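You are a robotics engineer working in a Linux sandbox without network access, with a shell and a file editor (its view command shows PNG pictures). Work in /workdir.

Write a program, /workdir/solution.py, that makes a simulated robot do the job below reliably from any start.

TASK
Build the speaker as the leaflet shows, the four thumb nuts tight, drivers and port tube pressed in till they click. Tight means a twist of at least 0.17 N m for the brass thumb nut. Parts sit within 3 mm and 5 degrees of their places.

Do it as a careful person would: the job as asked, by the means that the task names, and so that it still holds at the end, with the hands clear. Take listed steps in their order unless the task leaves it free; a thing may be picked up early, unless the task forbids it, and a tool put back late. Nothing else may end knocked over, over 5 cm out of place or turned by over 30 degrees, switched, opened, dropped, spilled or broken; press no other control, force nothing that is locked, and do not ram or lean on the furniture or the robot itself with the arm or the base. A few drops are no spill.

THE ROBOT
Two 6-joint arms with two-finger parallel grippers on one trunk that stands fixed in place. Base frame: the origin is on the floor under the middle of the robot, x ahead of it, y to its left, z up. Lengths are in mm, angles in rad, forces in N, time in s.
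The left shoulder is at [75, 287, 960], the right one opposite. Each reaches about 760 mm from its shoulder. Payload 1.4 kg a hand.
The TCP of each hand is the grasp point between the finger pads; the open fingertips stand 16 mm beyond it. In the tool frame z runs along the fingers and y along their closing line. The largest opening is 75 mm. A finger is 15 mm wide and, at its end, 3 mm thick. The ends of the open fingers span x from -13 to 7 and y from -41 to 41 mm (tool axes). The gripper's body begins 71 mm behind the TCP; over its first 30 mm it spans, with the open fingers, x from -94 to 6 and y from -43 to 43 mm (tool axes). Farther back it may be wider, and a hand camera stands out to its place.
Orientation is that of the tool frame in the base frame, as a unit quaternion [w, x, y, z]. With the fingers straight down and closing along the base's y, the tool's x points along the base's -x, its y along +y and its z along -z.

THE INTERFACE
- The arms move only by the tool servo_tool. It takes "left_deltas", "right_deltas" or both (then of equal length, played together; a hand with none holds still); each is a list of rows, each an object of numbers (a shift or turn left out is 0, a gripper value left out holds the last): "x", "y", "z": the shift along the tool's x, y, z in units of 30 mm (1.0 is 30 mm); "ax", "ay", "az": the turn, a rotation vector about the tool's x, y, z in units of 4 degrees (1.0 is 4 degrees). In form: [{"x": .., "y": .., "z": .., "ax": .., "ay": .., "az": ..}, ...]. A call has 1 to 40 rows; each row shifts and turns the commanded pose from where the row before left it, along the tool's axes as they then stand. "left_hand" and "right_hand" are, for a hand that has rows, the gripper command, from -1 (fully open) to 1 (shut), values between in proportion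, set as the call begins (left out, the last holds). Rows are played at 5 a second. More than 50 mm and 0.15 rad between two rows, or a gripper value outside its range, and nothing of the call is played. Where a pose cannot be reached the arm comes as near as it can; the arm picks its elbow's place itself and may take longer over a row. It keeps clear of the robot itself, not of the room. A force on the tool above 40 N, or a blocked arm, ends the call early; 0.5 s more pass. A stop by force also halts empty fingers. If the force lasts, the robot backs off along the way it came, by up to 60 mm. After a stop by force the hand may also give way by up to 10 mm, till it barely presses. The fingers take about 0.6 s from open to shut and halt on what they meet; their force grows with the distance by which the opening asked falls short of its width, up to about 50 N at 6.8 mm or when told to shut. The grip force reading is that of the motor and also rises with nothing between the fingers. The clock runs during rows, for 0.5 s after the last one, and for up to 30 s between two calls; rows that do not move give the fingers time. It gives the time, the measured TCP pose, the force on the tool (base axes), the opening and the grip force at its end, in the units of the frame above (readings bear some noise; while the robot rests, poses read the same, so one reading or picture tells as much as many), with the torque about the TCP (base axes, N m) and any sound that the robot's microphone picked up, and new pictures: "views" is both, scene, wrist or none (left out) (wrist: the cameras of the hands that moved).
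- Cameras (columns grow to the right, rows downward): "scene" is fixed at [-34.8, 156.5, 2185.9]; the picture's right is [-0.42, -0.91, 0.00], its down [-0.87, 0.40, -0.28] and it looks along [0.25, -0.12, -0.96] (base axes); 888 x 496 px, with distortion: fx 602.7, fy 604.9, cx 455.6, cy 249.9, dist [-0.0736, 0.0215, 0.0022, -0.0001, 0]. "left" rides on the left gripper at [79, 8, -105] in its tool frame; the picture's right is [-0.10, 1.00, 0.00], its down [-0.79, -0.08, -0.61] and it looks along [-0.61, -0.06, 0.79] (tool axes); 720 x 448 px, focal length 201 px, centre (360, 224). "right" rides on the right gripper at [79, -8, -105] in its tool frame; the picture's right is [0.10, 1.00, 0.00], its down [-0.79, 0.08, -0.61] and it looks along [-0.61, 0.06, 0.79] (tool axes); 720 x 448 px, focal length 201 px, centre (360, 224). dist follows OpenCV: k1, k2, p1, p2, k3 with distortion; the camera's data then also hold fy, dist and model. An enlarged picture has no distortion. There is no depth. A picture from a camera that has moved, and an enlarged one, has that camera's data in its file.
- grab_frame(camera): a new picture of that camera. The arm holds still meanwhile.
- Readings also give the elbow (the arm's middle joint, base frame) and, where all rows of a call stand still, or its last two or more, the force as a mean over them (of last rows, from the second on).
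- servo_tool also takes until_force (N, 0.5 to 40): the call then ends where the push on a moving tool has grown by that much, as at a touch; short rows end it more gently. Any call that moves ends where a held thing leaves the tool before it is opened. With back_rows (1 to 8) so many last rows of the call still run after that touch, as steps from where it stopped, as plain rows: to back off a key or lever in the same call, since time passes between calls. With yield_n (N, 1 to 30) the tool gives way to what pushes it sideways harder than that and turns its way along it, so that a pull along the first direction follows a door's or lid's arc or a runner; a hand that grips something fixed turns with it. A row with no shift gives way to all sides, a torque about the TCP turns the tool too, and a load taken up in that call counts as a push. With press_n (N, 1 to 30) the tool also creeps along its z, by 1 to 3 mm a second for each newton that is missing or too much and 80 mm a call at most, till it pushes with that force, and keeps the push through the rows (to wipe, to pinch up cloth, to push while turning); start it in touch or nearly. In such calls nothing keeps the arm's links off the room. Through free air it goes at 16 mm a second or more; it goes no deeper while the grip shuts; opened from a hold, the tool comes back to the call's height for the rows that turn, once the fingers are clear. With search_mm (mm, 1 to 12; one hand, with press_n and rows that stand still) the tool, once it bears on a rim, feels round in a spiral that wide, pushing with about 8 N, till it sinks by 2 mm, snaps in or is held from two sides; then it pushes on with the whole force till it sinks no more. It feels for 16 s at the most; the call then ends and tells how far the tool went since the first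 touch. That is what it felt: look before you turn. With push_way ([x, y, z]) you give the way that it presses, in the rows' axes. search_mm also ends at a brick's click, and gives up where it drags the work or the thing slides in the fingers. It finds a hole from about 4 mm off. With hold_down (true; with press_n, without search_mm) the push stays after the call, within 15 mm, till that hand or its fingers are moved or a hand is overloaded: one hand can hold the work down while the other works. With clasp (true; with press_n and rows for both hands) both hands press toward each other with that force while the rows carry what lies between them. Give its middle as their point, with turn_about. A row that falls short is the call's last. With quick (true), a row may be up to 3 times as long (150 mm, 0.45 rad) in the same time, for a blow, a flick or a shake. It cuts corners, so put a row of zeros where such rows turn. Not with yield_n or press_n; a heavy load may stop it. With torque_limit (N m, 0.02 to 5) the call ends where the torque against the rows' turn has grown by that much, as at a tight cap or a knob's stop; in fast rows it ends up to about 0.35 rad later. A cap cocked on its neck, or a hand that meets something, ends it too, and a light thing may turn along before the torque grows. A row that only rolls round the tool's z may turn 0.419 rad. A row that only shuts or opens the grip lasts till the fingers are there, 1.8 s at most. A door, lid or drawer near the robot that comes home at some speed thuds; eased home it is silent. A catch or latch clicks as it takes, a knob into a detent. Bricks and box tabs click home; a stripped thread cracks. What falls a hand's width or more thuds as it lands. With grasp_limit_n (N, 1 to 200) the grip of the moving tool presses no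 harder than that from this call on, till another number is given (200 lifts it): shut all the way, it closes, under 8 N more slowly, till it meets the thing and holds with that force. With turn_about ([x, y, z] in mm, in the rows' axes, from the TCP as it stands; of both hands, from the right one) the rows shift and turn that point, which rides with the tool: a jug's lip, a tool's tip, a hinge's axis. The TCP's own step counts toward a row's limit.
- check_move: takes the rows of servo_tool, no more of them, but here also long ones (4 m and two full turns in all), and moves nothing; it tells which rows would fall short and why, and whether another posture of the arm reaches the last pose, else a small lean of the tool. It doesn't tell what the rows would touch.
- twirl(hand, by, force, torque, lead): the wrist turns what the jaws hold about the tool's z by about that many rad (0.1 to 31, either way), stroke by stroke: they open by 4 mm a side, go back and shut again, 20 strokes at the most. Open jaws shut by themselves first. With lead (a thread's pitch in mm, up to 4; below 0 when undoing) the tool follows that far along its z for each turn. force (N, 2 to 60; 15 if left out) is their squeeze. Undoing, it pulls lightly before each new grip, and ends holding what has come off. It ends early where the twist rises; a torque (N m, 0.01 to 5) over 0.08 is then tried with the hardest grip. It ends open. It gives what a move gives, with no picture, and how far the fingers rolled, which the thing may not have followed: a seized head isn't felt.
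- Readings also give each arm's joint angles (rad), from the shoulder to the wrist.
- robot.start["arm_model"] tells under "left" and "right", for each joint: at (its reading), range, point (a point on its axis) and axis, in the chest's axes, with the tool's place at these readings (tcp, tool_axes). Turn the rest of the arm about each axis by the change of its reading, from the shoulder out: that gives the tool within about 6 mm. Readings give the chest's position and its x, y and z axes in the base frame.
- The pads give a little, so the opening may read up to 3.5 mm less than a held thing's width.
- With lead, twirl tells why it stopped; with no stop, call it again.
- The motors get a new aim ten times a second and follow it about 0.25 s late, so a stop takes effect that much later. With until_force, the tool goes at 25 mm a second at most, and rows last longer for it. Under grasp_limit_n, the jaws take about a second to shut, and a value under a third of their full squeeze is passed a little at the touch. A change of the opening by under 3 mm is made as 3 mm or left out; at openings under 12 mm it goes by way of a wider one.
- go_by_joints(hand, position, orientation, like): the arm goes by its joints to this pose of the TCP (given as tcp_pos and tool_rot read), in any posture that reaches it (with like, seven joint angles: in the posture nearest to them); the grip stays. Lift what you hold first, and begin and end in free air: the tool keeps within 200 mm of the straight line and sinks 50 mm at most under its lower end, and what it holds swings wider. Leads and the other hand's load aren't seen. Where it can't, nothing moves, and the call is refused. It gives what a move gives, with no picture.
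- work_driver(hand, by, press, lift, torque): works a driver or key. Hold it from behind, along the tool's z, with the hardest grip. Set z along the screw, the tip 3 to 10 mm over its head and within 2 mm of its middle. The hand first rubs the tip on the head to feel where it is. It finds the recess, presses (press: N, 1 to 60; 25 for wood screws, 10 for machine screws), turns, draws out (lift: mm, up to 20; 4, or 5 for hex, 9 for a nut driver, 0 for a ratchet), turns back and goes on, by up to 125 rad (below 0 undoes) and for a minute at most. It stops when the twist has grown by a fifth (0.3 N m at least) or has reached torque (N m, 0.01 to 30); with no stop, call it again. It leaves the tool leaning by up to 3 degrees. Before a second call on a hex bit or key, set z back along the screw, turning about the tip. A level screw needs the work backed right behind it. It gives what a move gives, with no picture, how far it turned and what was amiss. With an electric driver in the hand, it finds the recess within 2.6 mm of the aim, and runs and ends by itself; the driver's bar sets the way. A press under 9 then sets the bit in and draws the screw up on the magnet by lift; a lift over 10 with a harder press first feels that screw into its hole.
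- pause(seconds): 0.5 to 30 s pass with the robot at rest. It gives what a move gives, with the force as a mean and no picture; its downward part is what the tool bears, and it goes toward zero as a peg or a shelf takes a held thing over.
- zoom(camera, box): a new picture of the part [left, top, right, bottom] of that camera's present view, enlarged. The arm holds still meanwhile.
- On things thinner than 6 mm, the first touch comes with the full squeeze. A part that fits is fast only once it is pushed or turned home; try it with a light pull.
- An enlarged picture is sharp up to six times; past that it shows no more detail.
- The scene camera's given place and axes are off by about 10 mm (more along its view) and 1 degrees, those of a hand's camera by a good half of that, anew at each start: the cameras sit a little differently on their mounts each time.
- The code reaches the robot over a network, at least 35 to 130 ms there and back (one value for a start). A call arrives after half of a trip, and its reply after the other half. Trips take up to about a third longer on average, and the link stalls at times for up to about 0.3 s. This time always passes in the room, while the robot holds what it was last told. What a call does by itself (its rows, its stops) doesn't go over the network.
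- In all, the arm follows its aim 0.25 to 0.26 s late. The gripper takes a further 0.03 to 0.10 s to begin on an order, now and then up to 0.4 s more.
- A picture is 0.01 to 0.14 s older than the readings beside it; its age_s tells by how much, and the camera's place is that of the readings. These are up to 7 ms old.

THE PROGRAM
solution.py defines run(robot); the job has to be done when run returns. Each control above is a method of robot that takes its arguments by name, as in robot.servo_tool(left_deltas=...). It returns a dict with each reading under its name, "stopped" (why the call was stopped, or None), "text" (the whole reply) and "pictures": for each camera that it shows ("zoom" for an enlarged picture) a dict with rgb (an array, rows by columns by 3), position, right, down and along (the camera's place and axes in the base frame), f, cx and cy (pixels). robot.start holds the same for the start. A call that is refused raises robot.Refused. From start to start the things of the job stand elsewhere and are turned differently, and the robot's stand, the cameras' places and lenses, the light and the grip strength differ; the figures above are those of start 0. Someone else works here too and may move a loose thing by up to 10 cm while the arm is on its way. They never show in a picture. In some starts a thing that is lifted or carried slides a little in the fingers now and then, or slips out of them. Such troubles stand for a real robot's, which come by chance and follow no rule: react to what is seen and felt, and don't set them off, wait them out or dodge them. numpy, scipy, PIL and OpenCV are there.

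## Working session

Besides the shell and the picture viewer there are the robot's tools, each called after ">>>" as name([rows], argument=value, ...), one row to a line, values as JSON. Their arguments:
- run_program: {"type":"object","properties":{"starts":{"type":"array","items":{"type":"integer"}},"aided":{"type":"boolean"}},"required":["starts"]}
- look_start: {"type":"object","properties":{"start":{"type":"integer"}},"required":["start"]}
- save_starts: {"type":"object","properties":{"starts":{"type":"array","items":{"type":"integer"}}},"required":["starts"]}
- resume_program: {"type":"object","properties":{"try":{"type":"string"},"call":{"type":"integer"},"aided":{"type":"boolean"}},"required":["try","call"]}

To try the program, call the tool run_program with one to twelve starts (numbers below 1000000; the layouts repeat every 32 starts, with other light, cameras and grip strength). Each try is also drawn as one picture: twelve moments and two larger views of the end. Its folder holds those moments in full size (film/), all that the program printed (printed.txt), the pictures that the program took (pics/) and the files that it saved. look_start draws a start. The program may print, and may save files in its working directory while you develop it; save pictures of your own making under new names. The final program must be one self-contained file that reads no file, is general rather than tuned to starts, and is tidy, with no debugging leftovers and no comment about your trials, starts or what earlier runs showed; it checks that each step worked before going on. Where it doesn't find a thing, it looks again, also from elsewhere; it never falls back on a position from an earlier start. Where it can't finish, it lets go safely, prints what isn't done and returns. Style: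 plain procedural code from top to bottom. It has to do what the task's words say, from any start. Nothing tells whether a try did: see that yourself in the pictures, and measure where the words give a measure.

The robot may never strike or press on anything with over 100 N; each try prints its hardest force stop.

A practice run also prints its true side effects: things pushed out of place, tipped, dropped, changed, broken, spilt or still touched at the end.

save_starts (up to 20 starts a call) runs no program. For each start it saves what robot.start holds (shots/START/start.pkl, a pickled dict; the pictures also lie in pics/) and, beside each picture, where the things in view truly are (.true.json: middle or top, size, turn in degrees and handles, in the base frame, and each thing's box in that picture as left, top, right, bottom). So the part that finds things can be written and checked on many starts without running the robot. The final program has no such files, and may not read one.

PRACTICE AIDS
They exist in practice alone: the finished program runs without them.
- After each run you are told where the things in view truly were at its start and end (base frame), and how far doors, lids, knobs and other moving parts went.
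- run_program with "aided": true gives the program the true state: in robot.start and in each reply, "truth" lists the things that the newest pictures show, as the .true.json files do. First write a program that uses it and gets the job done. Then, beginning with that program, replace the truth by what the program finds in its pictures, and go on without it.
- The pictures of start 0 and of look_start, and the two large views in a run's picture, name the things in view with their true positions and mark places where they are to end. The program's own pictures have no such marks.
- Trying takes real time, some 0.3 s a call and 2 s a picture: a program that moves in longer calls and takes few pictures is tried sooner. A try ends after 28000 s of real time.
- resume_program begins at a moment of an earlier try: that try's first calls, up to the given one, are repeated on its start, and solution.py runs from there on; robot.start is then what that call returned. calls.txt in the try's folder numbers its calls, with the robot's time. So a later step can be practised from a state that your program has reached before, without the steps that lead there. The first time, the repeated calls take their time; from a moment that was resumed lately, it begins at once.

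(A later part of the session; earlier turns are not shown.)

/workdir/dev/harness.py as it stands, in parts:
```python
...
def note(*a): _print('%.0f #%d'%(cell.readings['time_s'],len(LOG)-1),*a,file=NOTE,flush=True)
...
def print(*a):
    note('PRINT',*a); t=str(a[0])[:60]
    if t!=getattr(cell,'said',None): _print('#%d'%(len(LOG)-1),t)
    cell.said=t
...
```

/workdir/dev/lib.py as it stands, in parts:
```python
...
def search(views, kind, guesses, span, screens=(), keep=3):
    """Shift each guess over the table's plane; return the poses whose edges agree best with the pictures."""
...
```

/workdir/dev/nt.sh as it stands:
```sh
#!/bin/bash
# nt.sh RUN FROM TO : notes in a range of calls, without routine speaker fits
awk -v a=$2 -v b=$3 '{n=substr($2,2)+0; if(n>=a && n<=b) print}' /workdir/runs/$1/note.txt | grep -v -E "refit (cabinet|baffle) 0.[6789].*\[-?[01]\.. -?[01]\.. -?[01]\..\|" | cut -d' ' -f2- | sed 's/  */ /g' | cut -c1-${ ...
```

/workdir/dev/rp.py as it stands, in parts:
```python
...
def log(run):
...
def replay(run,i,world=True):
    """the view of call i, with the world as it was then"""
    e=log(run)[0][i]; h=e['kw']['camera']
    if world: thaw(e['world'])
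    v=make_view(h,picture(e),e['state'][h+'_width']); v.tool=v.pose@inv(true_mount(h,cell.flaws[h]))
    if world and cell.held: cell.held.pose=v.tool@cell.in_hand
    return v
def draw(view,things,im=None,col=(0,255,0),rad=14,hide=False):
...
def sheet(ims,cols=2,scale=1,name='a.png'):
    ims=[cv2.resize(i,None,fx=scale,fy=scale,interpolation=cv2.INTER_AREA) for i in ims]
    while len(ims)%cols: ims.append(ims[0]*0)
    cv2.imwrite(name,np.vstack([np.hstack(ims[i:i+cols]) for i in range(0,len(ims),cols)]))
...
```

```bash
cd /workdir; cat > dev/sumry.py <<'E'
import sys,re,glob
for d in sorted(glob.glob(f'/workdir/runs/{sys.argv[1]}*')):
    out=d.split('/')[-1]+':'; cur=None; pecks=0; ev=[]
    for l in open(d+'/note.txt'):
        w=l.split()
        if len(w)<3: continue
        if w[2]=='TAKE':
            name=l.split('TAKE ')[1].split(' (')[0].split()[-1][:2].upper(); m=re.search(r'(left|right) span [\d.]+ \(.*? t([\d.]+)\)',l)
            out+=' %s%s%s'%(name,m.group(1)[0],'>' if ' stop ' in l else '')
        elif w[2]=='PECK': out+='.'
        elif w[2]=='PRINT': out+=' <%s %s>'%(w[1],' '.join(w[3:]).replace('; trying again','').replace('the ','').replace('stopped in row ','r')[:42])
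        elif w[2]=='tight': out+=' T' if w[3]=='True' else ' t'
        elif w[2]=='pressed': out+='P' if w[3]=='True' else 'p'
        elif w[2]=='HEARD' and 'snap' not in l: out+=' {%s %s}'%(w[1],' '.join(w[3:]))
    print(out,w[0]+'s')
E
python3 dev/sumry.py 030; dev/nt.sh 030_start5 470 572 | grep -v CHECK
```

```text
030_start1: CAr CRl PAl PAl BRl BAl NUr NUr NUr <#237 thumb nut is stuck above its place> NUr NUr T T T t T WOrP WOrP TWrP TUr> TUr> TUrP <#579 The speaker is built.> 1221s
030_start14: CAl CRl PAl PAl BRl BAl NUl <#139 thumb nut is not where it was> NUr <#163 thumb nut is stuck above its place> NUr NUr> <#197 something is in way at thumb nut> NUl <#203 thumb nut is not where it was> NUr> <#210 something is in way at thumb nut> NUr> <#218 r6 (right hand): held thing left tool; com> NUr> NUl NUr <#273 no way was found to bring a thumb nut to i> <#276 no way was found to bring a thumb nut to i> <#279 no way was found to bring a thumb nut to i> <#282 no way was found to bring a thumb nut to i> <#285 no way was found to bring a thumb nut to i> <#288 no way was found to bring a thumb nut to i> <#291 no way was found to bring a thumb nut to i> <#294 no way was found to bring a thumb nut to i> <#297 no way was found to bring a thumb nut to i> <#300 no way was found to bring a thumb nut to i> <#303 no way was found to bring a thumb nut to i> <#306 no way was found to bring a thumb nut to i> <#306 Giving up: it did not work in 12 attempts> <#309 Not done: thumb nut, thumb nut, thumb nut,> 650s
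030_start5: CAr CRl PAl PAl BRl BAl NUr NUr NUr NUr t T T t t T T WOrP WOrP TWrP TUr <#536 port tube has slid in hand> TUrP <#572 The speaker is built.> 1189s
030_start8: CAl CRl> CRl PAl PAl BRl BAl NUr <#166 r6 (right hand): held thing left tool; com> NUr <#188 thumb nut is stuck above its place> NUr> NUr NUl NUr NUr> NUl T T t <#494 a thumb nut is out of reach> <#505 a thumb nut is out of reach> <#508 a thumb nut is out of reach> <#511 a thumb nut is out of reach> <#514 a thumb nut is out of reach> <#517 a thumb nut is out of reach> <#520 a thumb nut is out of reach> <#523 a thumb nut is out of reach> <#526 a thumb nut is out of reach> <#529 a thumb nut is out of reach> <#532 a thumb nut is out of reach> <#532 Giving up: it did not work in 12 attempts> <#535 Not done: thumb nut, thumb nut, woofer, wo> 1163s
#470 off [-0.6 -0.3 2.1|0.1 0.0 0.1] F [ 1. 0. -0.] w 56.8
#471 off [-0.6 -0.3 2.1|-0.0 0.0 0.2] F [-0. 1. -0.] w 56.8
#471 let go F [-0.5 1. -0.3] T [-0.03 0.05 0.06] w 56.8 g 57.9 
#476 refit woofer 0.59 n65 [1.8 1.1 0.1|0.0 -0.1 0.1]
#476 refit woofer 0.89 n99 [0.4 0.4 2.1|0.1 1.1 0.7]
#481 HEARD snap
#482 pressed True
#482 TAKE woofer (351.3 -516.4 787.1 y2.9 t1.1) right span 58.0 (350.9 -515.1 796.0 y107.9 t6.4) merit 0.99 final (309.8 -124.2 848.9 y-0.1 t0.7)
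#484 refit woofer 0.86 n102 [-0.0 2.2 1.8|-1.0 -0.1 1.4]
#487 taken F [-0.4 -0.1 -2.3] T [-0.01 -0.02 0.01] w 56.8 g 58.0 
#490 refit woofer 0.71 n77 [-0.8 0.3 0.2|-0.2 0.1 -0.0]
#492 off [-0.4 0.3 36.6|0.2 0.3 -0.1] F [-0. -0. -1.] w 56.8
#493 off [-0.8 0.4 2.8|0.3 0.0 -0.0] F [-0. -0. 0.] w 56.8
#494 off [-0.8 0.3 2.8|0.3 0.0 -0.0] F [-0. -0. -1.] w 56.8
#494 let go F [-0.1 -0.1 -1. ] T [ 0. -0.01 0. ] w 56.8 g 57.6 
#499 refit woofer 0.88 n98 [1.2 0.4 0.1|0.0 0.0 -0.1]
#499 refit woofer 0.89 n98 [1.0 0.3 0.8|0.4 0.8 0.2]
#503 HEARD snap
#504 pressed True
#504 TAKE tweeter (358.3 -382.8 774.2 y6.4 t2.1) right span 42.0 (358.4 -381.6 783.2 y81.4 t5.4) merit 0.97 final (309.3 -66.2 848.5 y59.8 t0.5)
#506 refit tweeter 0.83 n92 [0.1 0.6 -0.6|-1.8 1.1 -1.0]
#509 taken F [ 0.5 -0.6 -0.3] T [ 0.03 -0.03 -0.01] w 40.4 g 58.3 
#513 refit tweeter 0.78 n62 [-0.3 -0.0 0.0|0.1 -0.2 -0.0]
#515 off [-1.5 -2.0 21.9|0.1 0.1 0.3] F [-0. 1. 1.] w 40.4
#516 off [-0.6 -0.0 21.7|-0.2 0.1 -0.1] F [2. 2. 0.] w 40.4
#517 off [-0.2 0.1 10.5|-0.2 0.1 -0.1] F [1. 0. 1.] w 40.4
#518 off [-0.1 -0.4 3.4|-0.1 0.0 -0.1] F [-0. -0. 0.] w 40.4
#518 let go F [-0.3 -0.5 0.1] T [-0.01 0.02 0.01] w 40.4 g 57.9 
#523 refit tweeter 0.89 n98 [1.0 0.5 0.1|0.1 0.0 -0.2]
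#523 refit tweeter 0.89 n98 [1.0 0.3 0.4|0.1 0.4 -0.3]
#527 HEARD snap
#528 pressed True
#528 TAKE port tube (463.8 -510.6 765.3 y153.1 t88.7) right span 37.8 (462.8 -505.3 772.7 y105.2 t51.2) merit 0.20 final (309.6 -183.4 849.4 y-45.0 t0.1)
#530 refit port tube 0.83 n96 [3.8 2.8 0.6|0.4 -0.0 -1.5]
#533 taken F [ 0.2 -0.2 -0.3] T [-0.05 -0.03 0.03] w 36.0 g 58.2 
#536 refit port tube 0.82 n53 [-0.4 0.7 0.9|0.4 0.1 0.0]
#536 PRINT the port tube has slid in the hand; trying again
#536 GET CLEAR F [-0.1 -0.1 0.4] T [-0.03 -0.01 0. ] w 36.0 g 58.0 
#538 SET DOWN (462.1 -517.2 802.0 y75.0 t0.0)
#540 refit port tube 0.82 n53 [0.0 0.0 0.1|0.1 0.0 0.0]
#542 let go F [1.1 0.4 1.3] T [0.06 0.03 0.01] w 35.9 g 57.3 
#546 LOOK AGAIN
#547 refit port tube 0.87 n78 [0.1 0.0 0.3|-0.1 -0.1 -0.3]
#547 missing []
#547 TAKE port tube (461.9 -514.7 802.5 y73.6 t0.2) right span 37.8 (462.3 -513.2 810.4 y-106.3 t7.6) merit 0.95 final (308.2 -184.1 849.3 y-74.9 t0.2)
#549 refit port tube 0.89 n98 [0.2 -1.2 0.3|-0.1 0.1 1.0]
#552 taken F [-0.5 0.2 -0.9] T [-0.02 -0.01 0. ] w 35.8 g 57.8 
#555 refit port tube 0.63 n58 [0.4 -0.7 -0.1|0.7 -0.4 -0.0]
#557 off [-0.5 -0.0 50.2|-0.1 -0.0 -0.3] F [ 0. -0. 1.] w 35.8
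#558 off [-0.2 -0.0 35.6|-0.1 -0.0 -0.4] F [0. 0. 0.] w 35.8
#559 off [-0.0 0.0 3.0|-0.2 -0.0 -0.3] F [-0. 0. 2.] w 35.8
#559 let go F [-0.2 0.1 1.5] T [0. 0.05 0. ] w 35.8 g 57.7 
#564 refit port tube 0.77 n66 [0.5 0.6 0.1|-0.0 -0.0 0.1]
#564 refit port tube 0.81 n69 [0.3 1.1 1.2|-0.5 0.2 -1.3]
#568 HEARD snap
#569 pressed True
#569 GET CLEAR F [-0.2 0.2 -0.6] T [ 0.01 -0.02 0.02] w 28.8 g 0.1 
#572 PRINT The speaker is built.
```

```bash
cd /workdir/dev; python3 - <<'E'
from rp import *
for run in ('030_start1','030_start5','030_start8'):
    L=log(run)[0]; out=''; n=0; print(run)
    for i,e in enumerate(L):
        if e['name']!='servo_tool': continue
        h='left' if 'left_deltas' in e['kw'] else 'right'; s=e['state']
        if 'torque_limit' in e['kw']:
            n+=1
            if e['r']['stopped']:
                print(out); out=' #%d %s strokes %d rows %d %s: '%(i,h[0],n,len(e['kw'][h+'_deltas']),e['r']['stopped'][11:17]); n=0; mark=i
        elif out and i<mark+22 and s[h+'_width']<25 and s[h+'_grasp_force']>20: out+=' %.2f'%s[h+'_wrist_torque'][2]
    print(out)
E
```

```text
030_start1

 #307 r strokes 10 rows 17 row 15:  0.05 0.36 0.41 0.53
 #344 r strokes 10 rows 17 row 15:  0.07 0.31 0.48
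 #382 l strokes 10 rows 18 row 5 :  0.02 0.34 0.44
 #400 l strokes 1 rows 18 row 7 :  0.02 0.03 0.03 0.03 0.01 0.03 0.04 0.01 0.02
 #440 l strokes 9 rows 18 row 14:  0.07 0.47
030_start5

 #244 r strokes 1 rows 18 row 4 :  -0.05 0.06 0.03 0.09 0.06 0.05 0.06 0.05 0.05
 #284 r strokes 9 rows 18 row 17:  0.02 0.27 0.26 0.41 0.49
 #322 r strokes 10 rows 18 row 5 :  -0.03 0.35 0.33 0.27 0.36 0.50
 #344 l strokes 1 rows 18 row 11:  0.02 0.10 0.03 0.07 0.05 0.05 0.06 0.03 0.04
 #368 l strokes 1 rows 18 row 6 :  0.00 0.02 -0.05 0.03 0.03 0.00 0.08 0.04 0.05
 #406 l strokes 8 rows 18 row 18:  -0.01 0.31 0.38 0.53
 #443 l strokes 10 rows 17 row 15:  0.02 0.38 0.26 0.36 0.50
030_start8

 #374 r strokes 10 rows 17 row 14:  0.04 0.35 0.51
 #412 l strokes 10 rows 17 row 14:  0.00 0.39 0.47
 #433 l strokes 1 rows 10 row 3 :  -0.02 0.06 0.01 0.02 0.06 0.02 0.03 0.02 0.02
 #491 l strokes 18 rows 10 row 9 : 
 #502 l strokes 1 rows 10 row 5 : 
```

```bash
cd /workdir/dev; python3 - <<'E'
from rp import *
L,E=log('030_start1')
print([ (e['i'],e['kw']['camera'][0]) for e in E if 95<e['i']<135])
v=[e['i'] for e in E if 100<e['i']<135]
ims=[]
for i in (E[1]['i'],E[5]['i']):
    v=replay('030_start1',i); ims.append(draw(v,[]))
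sheet(ims)
E
grep -n "TAKE" ../runs/030_start1/note.txt | cut -c1-60 | head -8
```

```text
[(99, 'l'), (100, 'l'), (102, 'l'), (107, 'l'), (108, 'l'), (110, 'l'), (128, 'l'), (130, 'l')]
19:73 #30 TAKE cabinet (417.6 -57.6 825.0 y-94.1 t0.0) right
27:114 #42 TAKE crossover (413.1 223.4 756.3 y160.8 t7.6) le
42:158 #61 TAKE damping pad (313.1 265.4 768.2 y81.8 t2.0) l
59:196 #82 TAKE damping pad (305.4 360.5 768.0 y103.9 t2.3) 
74:230 #100 TAKE window brace (385.3 368.9 782.3 y96.7 t1.1)
112:319 #148 TAKE baffle (510.0 297.3 774.0 y-83.8 t0.0) lef
138:376 #181 TAKE thumb nut (325.1 -251.2 763.7 y-1.1 t1.2) 
152:409 #199 TAKE thumb nut (410.5 -290.4 763.1 y2.6 t1.7) r
```

View /workdir/dev/a.png

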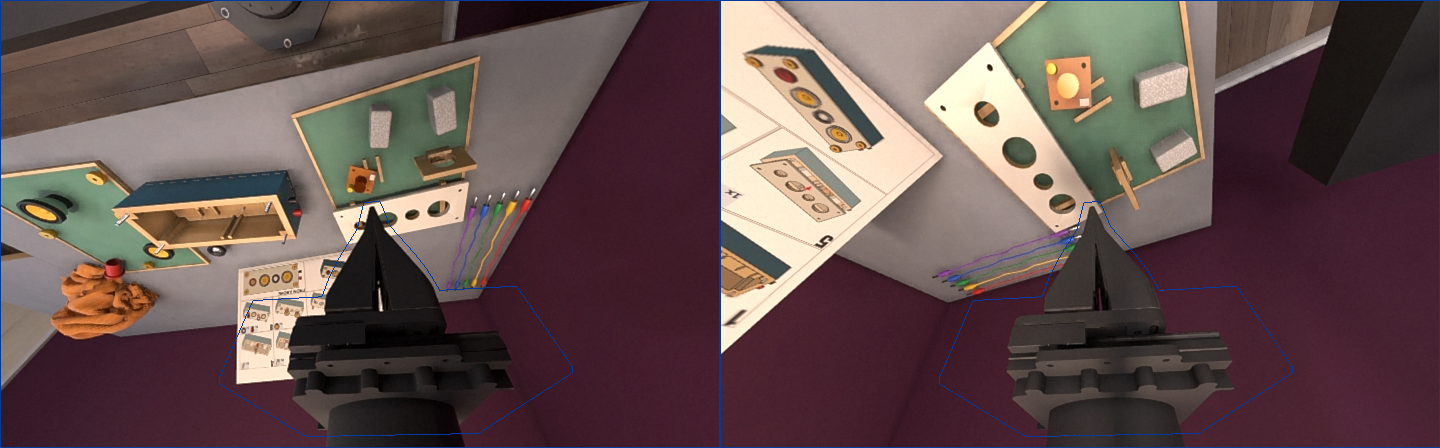

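```bash
cd /workdir && wc -l src/* && cat src/a_geometry.py src/b_kinematics.py src/c_shapes.py
```

```text
  104 src/a_geometry.py
   84 src/b_kinematics.py
  114 src/c_shapes.py
  196 src/d_kinds.py
  147 src/e_moving.py
  151 src/f_seeing.py
  338 src/g_survey.py
  121 src/h_planning.py
  135 src/i_handling.py
  261 src/j_building.py
 1651 total
"""Builds the speaker kit. Lengths are in mm; a pose is a 4 x 4 matrix in the base frame."""
from types import SimpleNamespace

import cv2
import numpy as np
from scipy import ndimage
from scipy.optimize import least_squares
from scipy.spatial import ConvexHull
from scipy.spatial.transform import Rotation

HANDS = ('left', 'right')
TABLE = 740.0
UP = np.array([0.0, 0.0, 1.0])

cell = SimpleNamespace()


class Record(SimpleNamespace):
    """Named values; a record is equal only to itself."""
    __eq__, __ne__, __hash__ = object.__eq__, object.__ne__, object.__hash__


class Trouble(Exception):
    """An attempt did not work; another one may."""


class Defeat(Exception):
    """The job cannot be finished."""


# ---------------------------------------------------------------- geometry

def unit(v):
    v = np.asarray(v, float)
    return v / np.maximum(np.linalg.norm(v, axis=-1, keepdims=True), 1e-9)


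def shift(x=0.0, y=0.0, z=0.0):
    at = np.stack(np.broadcast_arrays(x, y, z), -1)
    pose = np.tile(np.eye(4), at.shape[:-1] + (1, 1))
    pose[..., :3, 3] = at
    return pose


def spin(axis, degrees):
    angle = np.radians(degrees)
    i, j = {'x': (1, 2), 'y': (2, 0), 'z': (0, 1)}[axis]
    pose = np.tile(np.eye(4), np.shape(angle) + (1, 1))
    pose[..., i, i] = pose[..., j, j] = np.cos(angle)
    pose[..., j, i], pose[..., i, j] = np.sin(angle), -np.sin(angle)
    return pose


def frame(at, axes):
    pose = shift(*at)
    pose[:3, :3] = Rotation.from_matrix(axes).as_matrix()
    return pose


def inv(pose):
    return np.linalg.inv(pose)


def apply(pose, points):
    points = np.asarray(points, float)
    if points.ndim == 1:
        return pose[..., :3, :3] @ points + pose[..., :3, 3]
    return points @ np.swapaxes(pose[..., :3, :3], -1, -2) + pose[..., None, :3, 3]


def nudge(pose, twist):
    """The pose, shifted by twist[:3] and turned about its own origin by the rotation vector twist[3:] (rad)."""
    moved = shift(*(pose[:3, 3] + twist[:3]))
    moved[:3, :3] = Rotation.from_rotvec(twist[3:]).as_matrix() @ pose[:3, :3]
    return moved


def twist_between(a, b):
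    turn = b[..., :3, :3] @ np.swapaxes(a[..., :3, :3], -1, -2)
    return np.concatenate([b[..., :3, 3] - a[..., :3, 3], Rotation.from_matrix(turn).as_rotvec()], -1)


def gap(a, b):
    """Distance (mm) and angle (degrees) between two poses."""
    twist = twist_between(a, b)
    return np.linalg.norm(twist[..., :3], axis=-1), np.degrees(np.linalg.norm(twist[..., 3:], axis=-1))


def heading(pose):
    return np.degrees(np.arctan2(pose[..., 1, 0], pose[..., 0, 0]))


def level(pose, z):
    return shift(*pose[:2, 3], z) @ spin('z', heading(pose))


def product(*families):
    """Every product of one pose from each family."""
    poses = np.eye(4)[None]
    for family in families:
        poses = (poses[:, None] @ np.reshape(family, (-1, 4, 4))).reshape(-1, 4, 4)
    return poses


# ---------------------------------------------------------------- the arms

FEET = {'left': shift(60, 300, 960), 'right': shift(60, -300, 960)}
UPPER_ARM, FOREARM, CRANK, WRIST = 264.0, 252.3, 13.75, 74.0
WRIST_TO_TCP = np.array([44.3, 0.0, 166.3])
JOINT_LOW = np.array([-140.0, -88.0, 42.0, -88.0, -88.0, -118.0])
JOINT_HIGH = np.array([140.0, 118.0, 175.0, 88.0, 88.0, 118.0])

# What the readings do not know: 6 joint offsets (degrees), the sag of 4 joints (degrees per metre of lever),
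# the foot's shift and lean, and the camera's shift and turn on its mount.
FLAWS_USUAL = np.r_[np.zeros(6), 2.5, -3.0, 12.5, 13.0, np.zeros(11)]
FLAWS_SPREAD = np.r_[np.full(6, 2.5), 2.0, 2.0, 2.5, 2.5, 4.0, 4.0, 4.0, 0.5, 0.5, 4.0, 4.0, 8.0, 0.5, 0.5, 0.5]


def links(joints):
    """Frames at the shoulder, elbow, wrist bend, wrist swing and TCP, from the arm's foot."""
    q = np.moveaxis(joints, -1, 0)
    shoulder = spin('z', -q[0]) @ shift(20) @ spin('y', q[1])
    elbow = shoulder @ shift(z=UPPER_ARM) @ spin('y', q[2] - CRANK)
    bend = elbow @ shift(z=FOREARM) @ spin('y', q[3] + CRANK)
    swing = bend @ shift(z=WRIST) @ spin('x', -q[4])
    return shoulder, elbow, bend, swing, swing @ spin('z', -q[5]) @ shift(*WRIST_TO_TCP)


def solve_joints(tool):
    """Joint angles (degrees) for tool poses given from the arm's foot; an arm that is too short comes out straight."""
    wrist = apply(tool, -WRIST_TO_TCP)
    azimuth = np.degrees(np.arctan2(wrist[..., 1], wrist[..., 0]))
    axes = spin('z', -azimuth) @ tool
    pitch = np.arctan2(axes[..., 0, 2], axes[..., 2, 2]) % (2 * np.pi)
    out = np.hypot(wrist[..., 0], wrist[..., 1]) - 20 - WRIST * np.sin(pitch)
    up = wrist[..., 2] - WRIST * np.cos(pitch)
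    fold = np.arccos(np.clip((out ** 2 + up ** 2 - UPPER_ARM ** 2 - FOREARM ** 2) / (2 * UPPER_ARM * FOREARM), -1, 1))
    lean = np.arctan2(out, up) - np.arctan2(FOREARM * np.sin(fold), UPPER_ARM + FOREARM * np.cos(fold))
    swing, roll = np.arcsin(np.clip(axes[..., 1, 2], -1, 1)), -np.arctan2(axes[..., 1, 0], axes[..., 1, 1])
    joints = np.degrees(np.stack([np.radians(-azimuth), lean, fold, pitch - lean - fold, swing, roll], -1))
    return joints + (0, 0, CRANK, -CRANK, 0, 0)


def joint_errors(flaws, joints):
    *hinges, tool = links(joints)
    weight_at = apply(tool, np.array([-44.0, 0.0, -110.0]))
    axes = [hinge[..., :3, 1] for hinge in hinges[:3]] + [-hinges[3][..., :3, 0]]
    errors = np.zeros(np.shape(joints)) + flaws[:6]
    for j, (hinge, axis) in enumerate(zip(hinges, axes)):
        errors[..., j + 1] += flaws[6 + j] * np.cross(axis, hinge[..., :3, 3] - weight_at)[..., 2] / 1000
    return errors


def true_foot(hand, flaws):
    return nudge(FEET[hand], np.r_[flaws[10:13], np.radians(flaws[13:15]), 0])


def true_tool(hand, flaws, read):
    joints = solve_joints(inv(FEET[hand]) @ read)
    return true_foot(hand, flaws) @ links(joints + joint_errors(flaws, joints))[-1]


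def true_mount(hand, flaws):
    return nudge(cell.mounts[hand], np.r_[flaws[15:18], np.radians(flaws[18:])])


def true_camera(hand, flaws, told):
    return true_tool(hand, flaws, told @ inv(cell.mounts[hand])) @ true_mount(hand, flaws)


def joints_for(hand, tool):
    """The joint readings at which the tool truly stands at these poses."""
    flaws = cell.flaws[hand]
    joints = solve_joints(inv(true_foot(hand, flaws)) @ tool)
    return joints - joint_errors(flaws, joints - flaws[:6])


def tool_for(hand, joints):
    flaws = cell.flaws[hand]
    return true_foot(hand, flaws) @ links(joints + joint_errors(flaws, joints))[-1]


def leeway(hand, tool):
    """Degrees between the joints and their nearest stop at these poses."""
    joints = joints_for(hand, tool)
    return np.minimum(joints - JOINT_LOW, JOINT_HIGH - joints).min(-1)


# ---------------------------------------------------------------- shapes
# A solid is convex and is given by its corners. An edge point is a place and a direction.

def block(x0, x1, y0, y1, z0, z1):
    return np.array([(x, y, z) for x in (x0, x1) for y in (y0, y1) for z in (z0, z1)], float)


def rounded(x, y, z, radius):
    """A block about the origin with rounded edges."""
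    bulge = radius * (unit(block(0, 1, 0, 1, 0, 1)[1:]) - 1)
    return np.vstack([((x, y, z) + bulge) * signs for signs in block(-1, 1, -1, 1, -1, 1)])


def ring(radius, z, x=0.0, y=0.0, count=48):
    a = np.arange(count) * 2 * np.pi / count
    return np.c_[x + radius * np.cos(a), y + radius * np.sin(a), np.full(count, z), -np.sin(a), np.cos(a), 0 * a]


def drum(radius, z0, z1, x=0.0, y=0.0):
    return np.vstack([ring(radius, z, x, y)[:, :3] for z in (z0, z1)])


def lathe(*profile):
    """A round solid from pairs of a radius and a height."""
    return np.vstack([ring(radius, z)[:, :3] for radius, z in profile])


def loop(corners, step=3.0):
    """Evenly spaced edge points round a closed polygon."""
    corners = np.vstack([corners, corners[:1]]).astype(float)
    sides = np.diff(corners, axis=0)
    ends = np.r_[0, np.cumsum(np.linalg.norm(sides, axis=1))]
    along = np.arange(step / 2, ends[-1], step)
    side = np.searchsorted(ends, along) - 1
    return np.c_[corners[side] + (along - ends[side])[:, None] * unit(sides[side]), unit(sides[side])]


def rectangle(x, y, z, step=3.0):
    return loop([(-x, -y, z), (x, -y, z), (x, y, z), (-x, y, z)], step)


def flip(edges):
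    return edges * (1, 1, 1, -1, -1, -1)


def planes_of(solids):
    """The faces of each solid, as rows of an outward normal and an offset."""
    faces = [np.unique(ConvexHull(solid).equations.round(4), axis=0) for solid in solids]
    return np.array([np.resize(planes, (max(map(len, faces)), 4)) for planes in faces], 'float32')


def crossings(points, eye, planes, inset):
    """Where the lines from the points (0) to the eye (1) enter and leave each solid."""
    outside = np.einsum('nk,spk->nsp', np.float32(points), planes[..., :3], optimize=True) + planes[..., 3] + np.float32(inset)
    rate = planes[..., :3] @ np.float32(eye) + planes[..., 3] + np.float32(inset) - outside
    at = -outside / np.where(rate == 0, np.float32(1e-6), rate)
    return np.where(rate < 0, at, -np.inf).max(-1), np.where(rate >= 0, at, np.inf).min(-1)


def outline(solid, eye, step=2.0):
    """The edge points at which a solid stands out against its background."""
    along = unit(solid.mean(0) - eye)
    right = unit(np.cross(along, (0.31, 0.53, 0.79)))
    flat = (solid - eye) @ np.c_[right, np.cross(right, along)] / np.maximum((solid - eye) @ along, 5)[:, None]
    return loop(solid[cv2.convexHull(np.float32(flat * 1000), returnPoints=False)[:, 0]], step)


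def joint_outline(kind, eye, step=2.0):
    """The outline of a thing's first two solids, taken together."""
    parts = [outline(solid, eye, step) for solid in kind.solids[:2]]
    return np.vstack([edges[np.greater(*crossings(edges[:, :3], eye, kind.planes[other, None], 0.1))[:, 0]]
                      for edges, other in zip(parts, (1, 0))])


def skin(solids, step):
    """Points on the solids' surfaces."""
    points = []
    for solid in solids:
        for a, b, c in solid[ConvexHull(solid).simplices]:
            n = int(max(np.linalg.norm(v) for v in (b - a, c - a, c - b)) * 1.5 / step) + 1
            u, v = np.triu_indices(n + 1)
            points.append(a + np.outer(u, b - a) / n + np.outer(n - v, c - a) / n)
    points = np.vstack([solid for solid in solids if len(solid) < 30] + points)
    return points[np.unique(np.round(points / step), axis=0, return_index=True)[1]]


# Sections of a finger: height along the tool's z, back edge, thickness.
FINGER = [(16, -6, 3.2), (-11, -28, 7.6), (-34, -53, 17.5), (-44, -94, 21), (-62, -94, 25)]
HAND_BODY = [block(-96, 8, -48, 48, -105, -59), block(66, 98, -17, 17, -135, -101), block(-20, 70, -8, 8, -135, -115)]
WRIST_BODY = [block(-76, -12, -32, 32, -200, -105)]


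def fingers(opening):
    sections = [block(back, 6, opening / 2, opening / 2 + thick, z, z)[::2] for z, back, thick in FINGER]
    return [np.vstack(pair) * (1, side, 1) for side in (1, -1) for pair in zip(sections, sections[1:])]


FINGER_POINTS = skin(fingers(0)[:4], 5.0)
BODY_POINTS = np.vstack([skin(HAND_BODY, 9.0), skin(WRIST_BODY, 18.0)])


def hand_points(opening):
    finger = FINGER_POINTS + (0, opening / 2, 0)
    return np.vstack([finger, finger * (1, -1, 1), BODY_POINTS])


def fingertip_edges(opening):
    """The outline of both fingertips as the hand's own camera sees it."""
    corners = np.array([(6, 11.5, -20), (6, 7.6, -11), (6, 3.2, 15.2), (6, 2.5, 16), (6, 0.4, 15.6), (-6, 0, 15.5), (-17, 0, 2), (-26, 0, -12)])
    edges = loop(corners + (0, opening / 2, 0), 0.7)
    edges = edges[:np.argmin(np.linalg.norm(edges[:, :3] - corners[-1] - (0, opening / 2, 0), axis=1))]
    return np.vstack([edges, flip(edges * (1, -1, 1, 1, -1, 1))])
```

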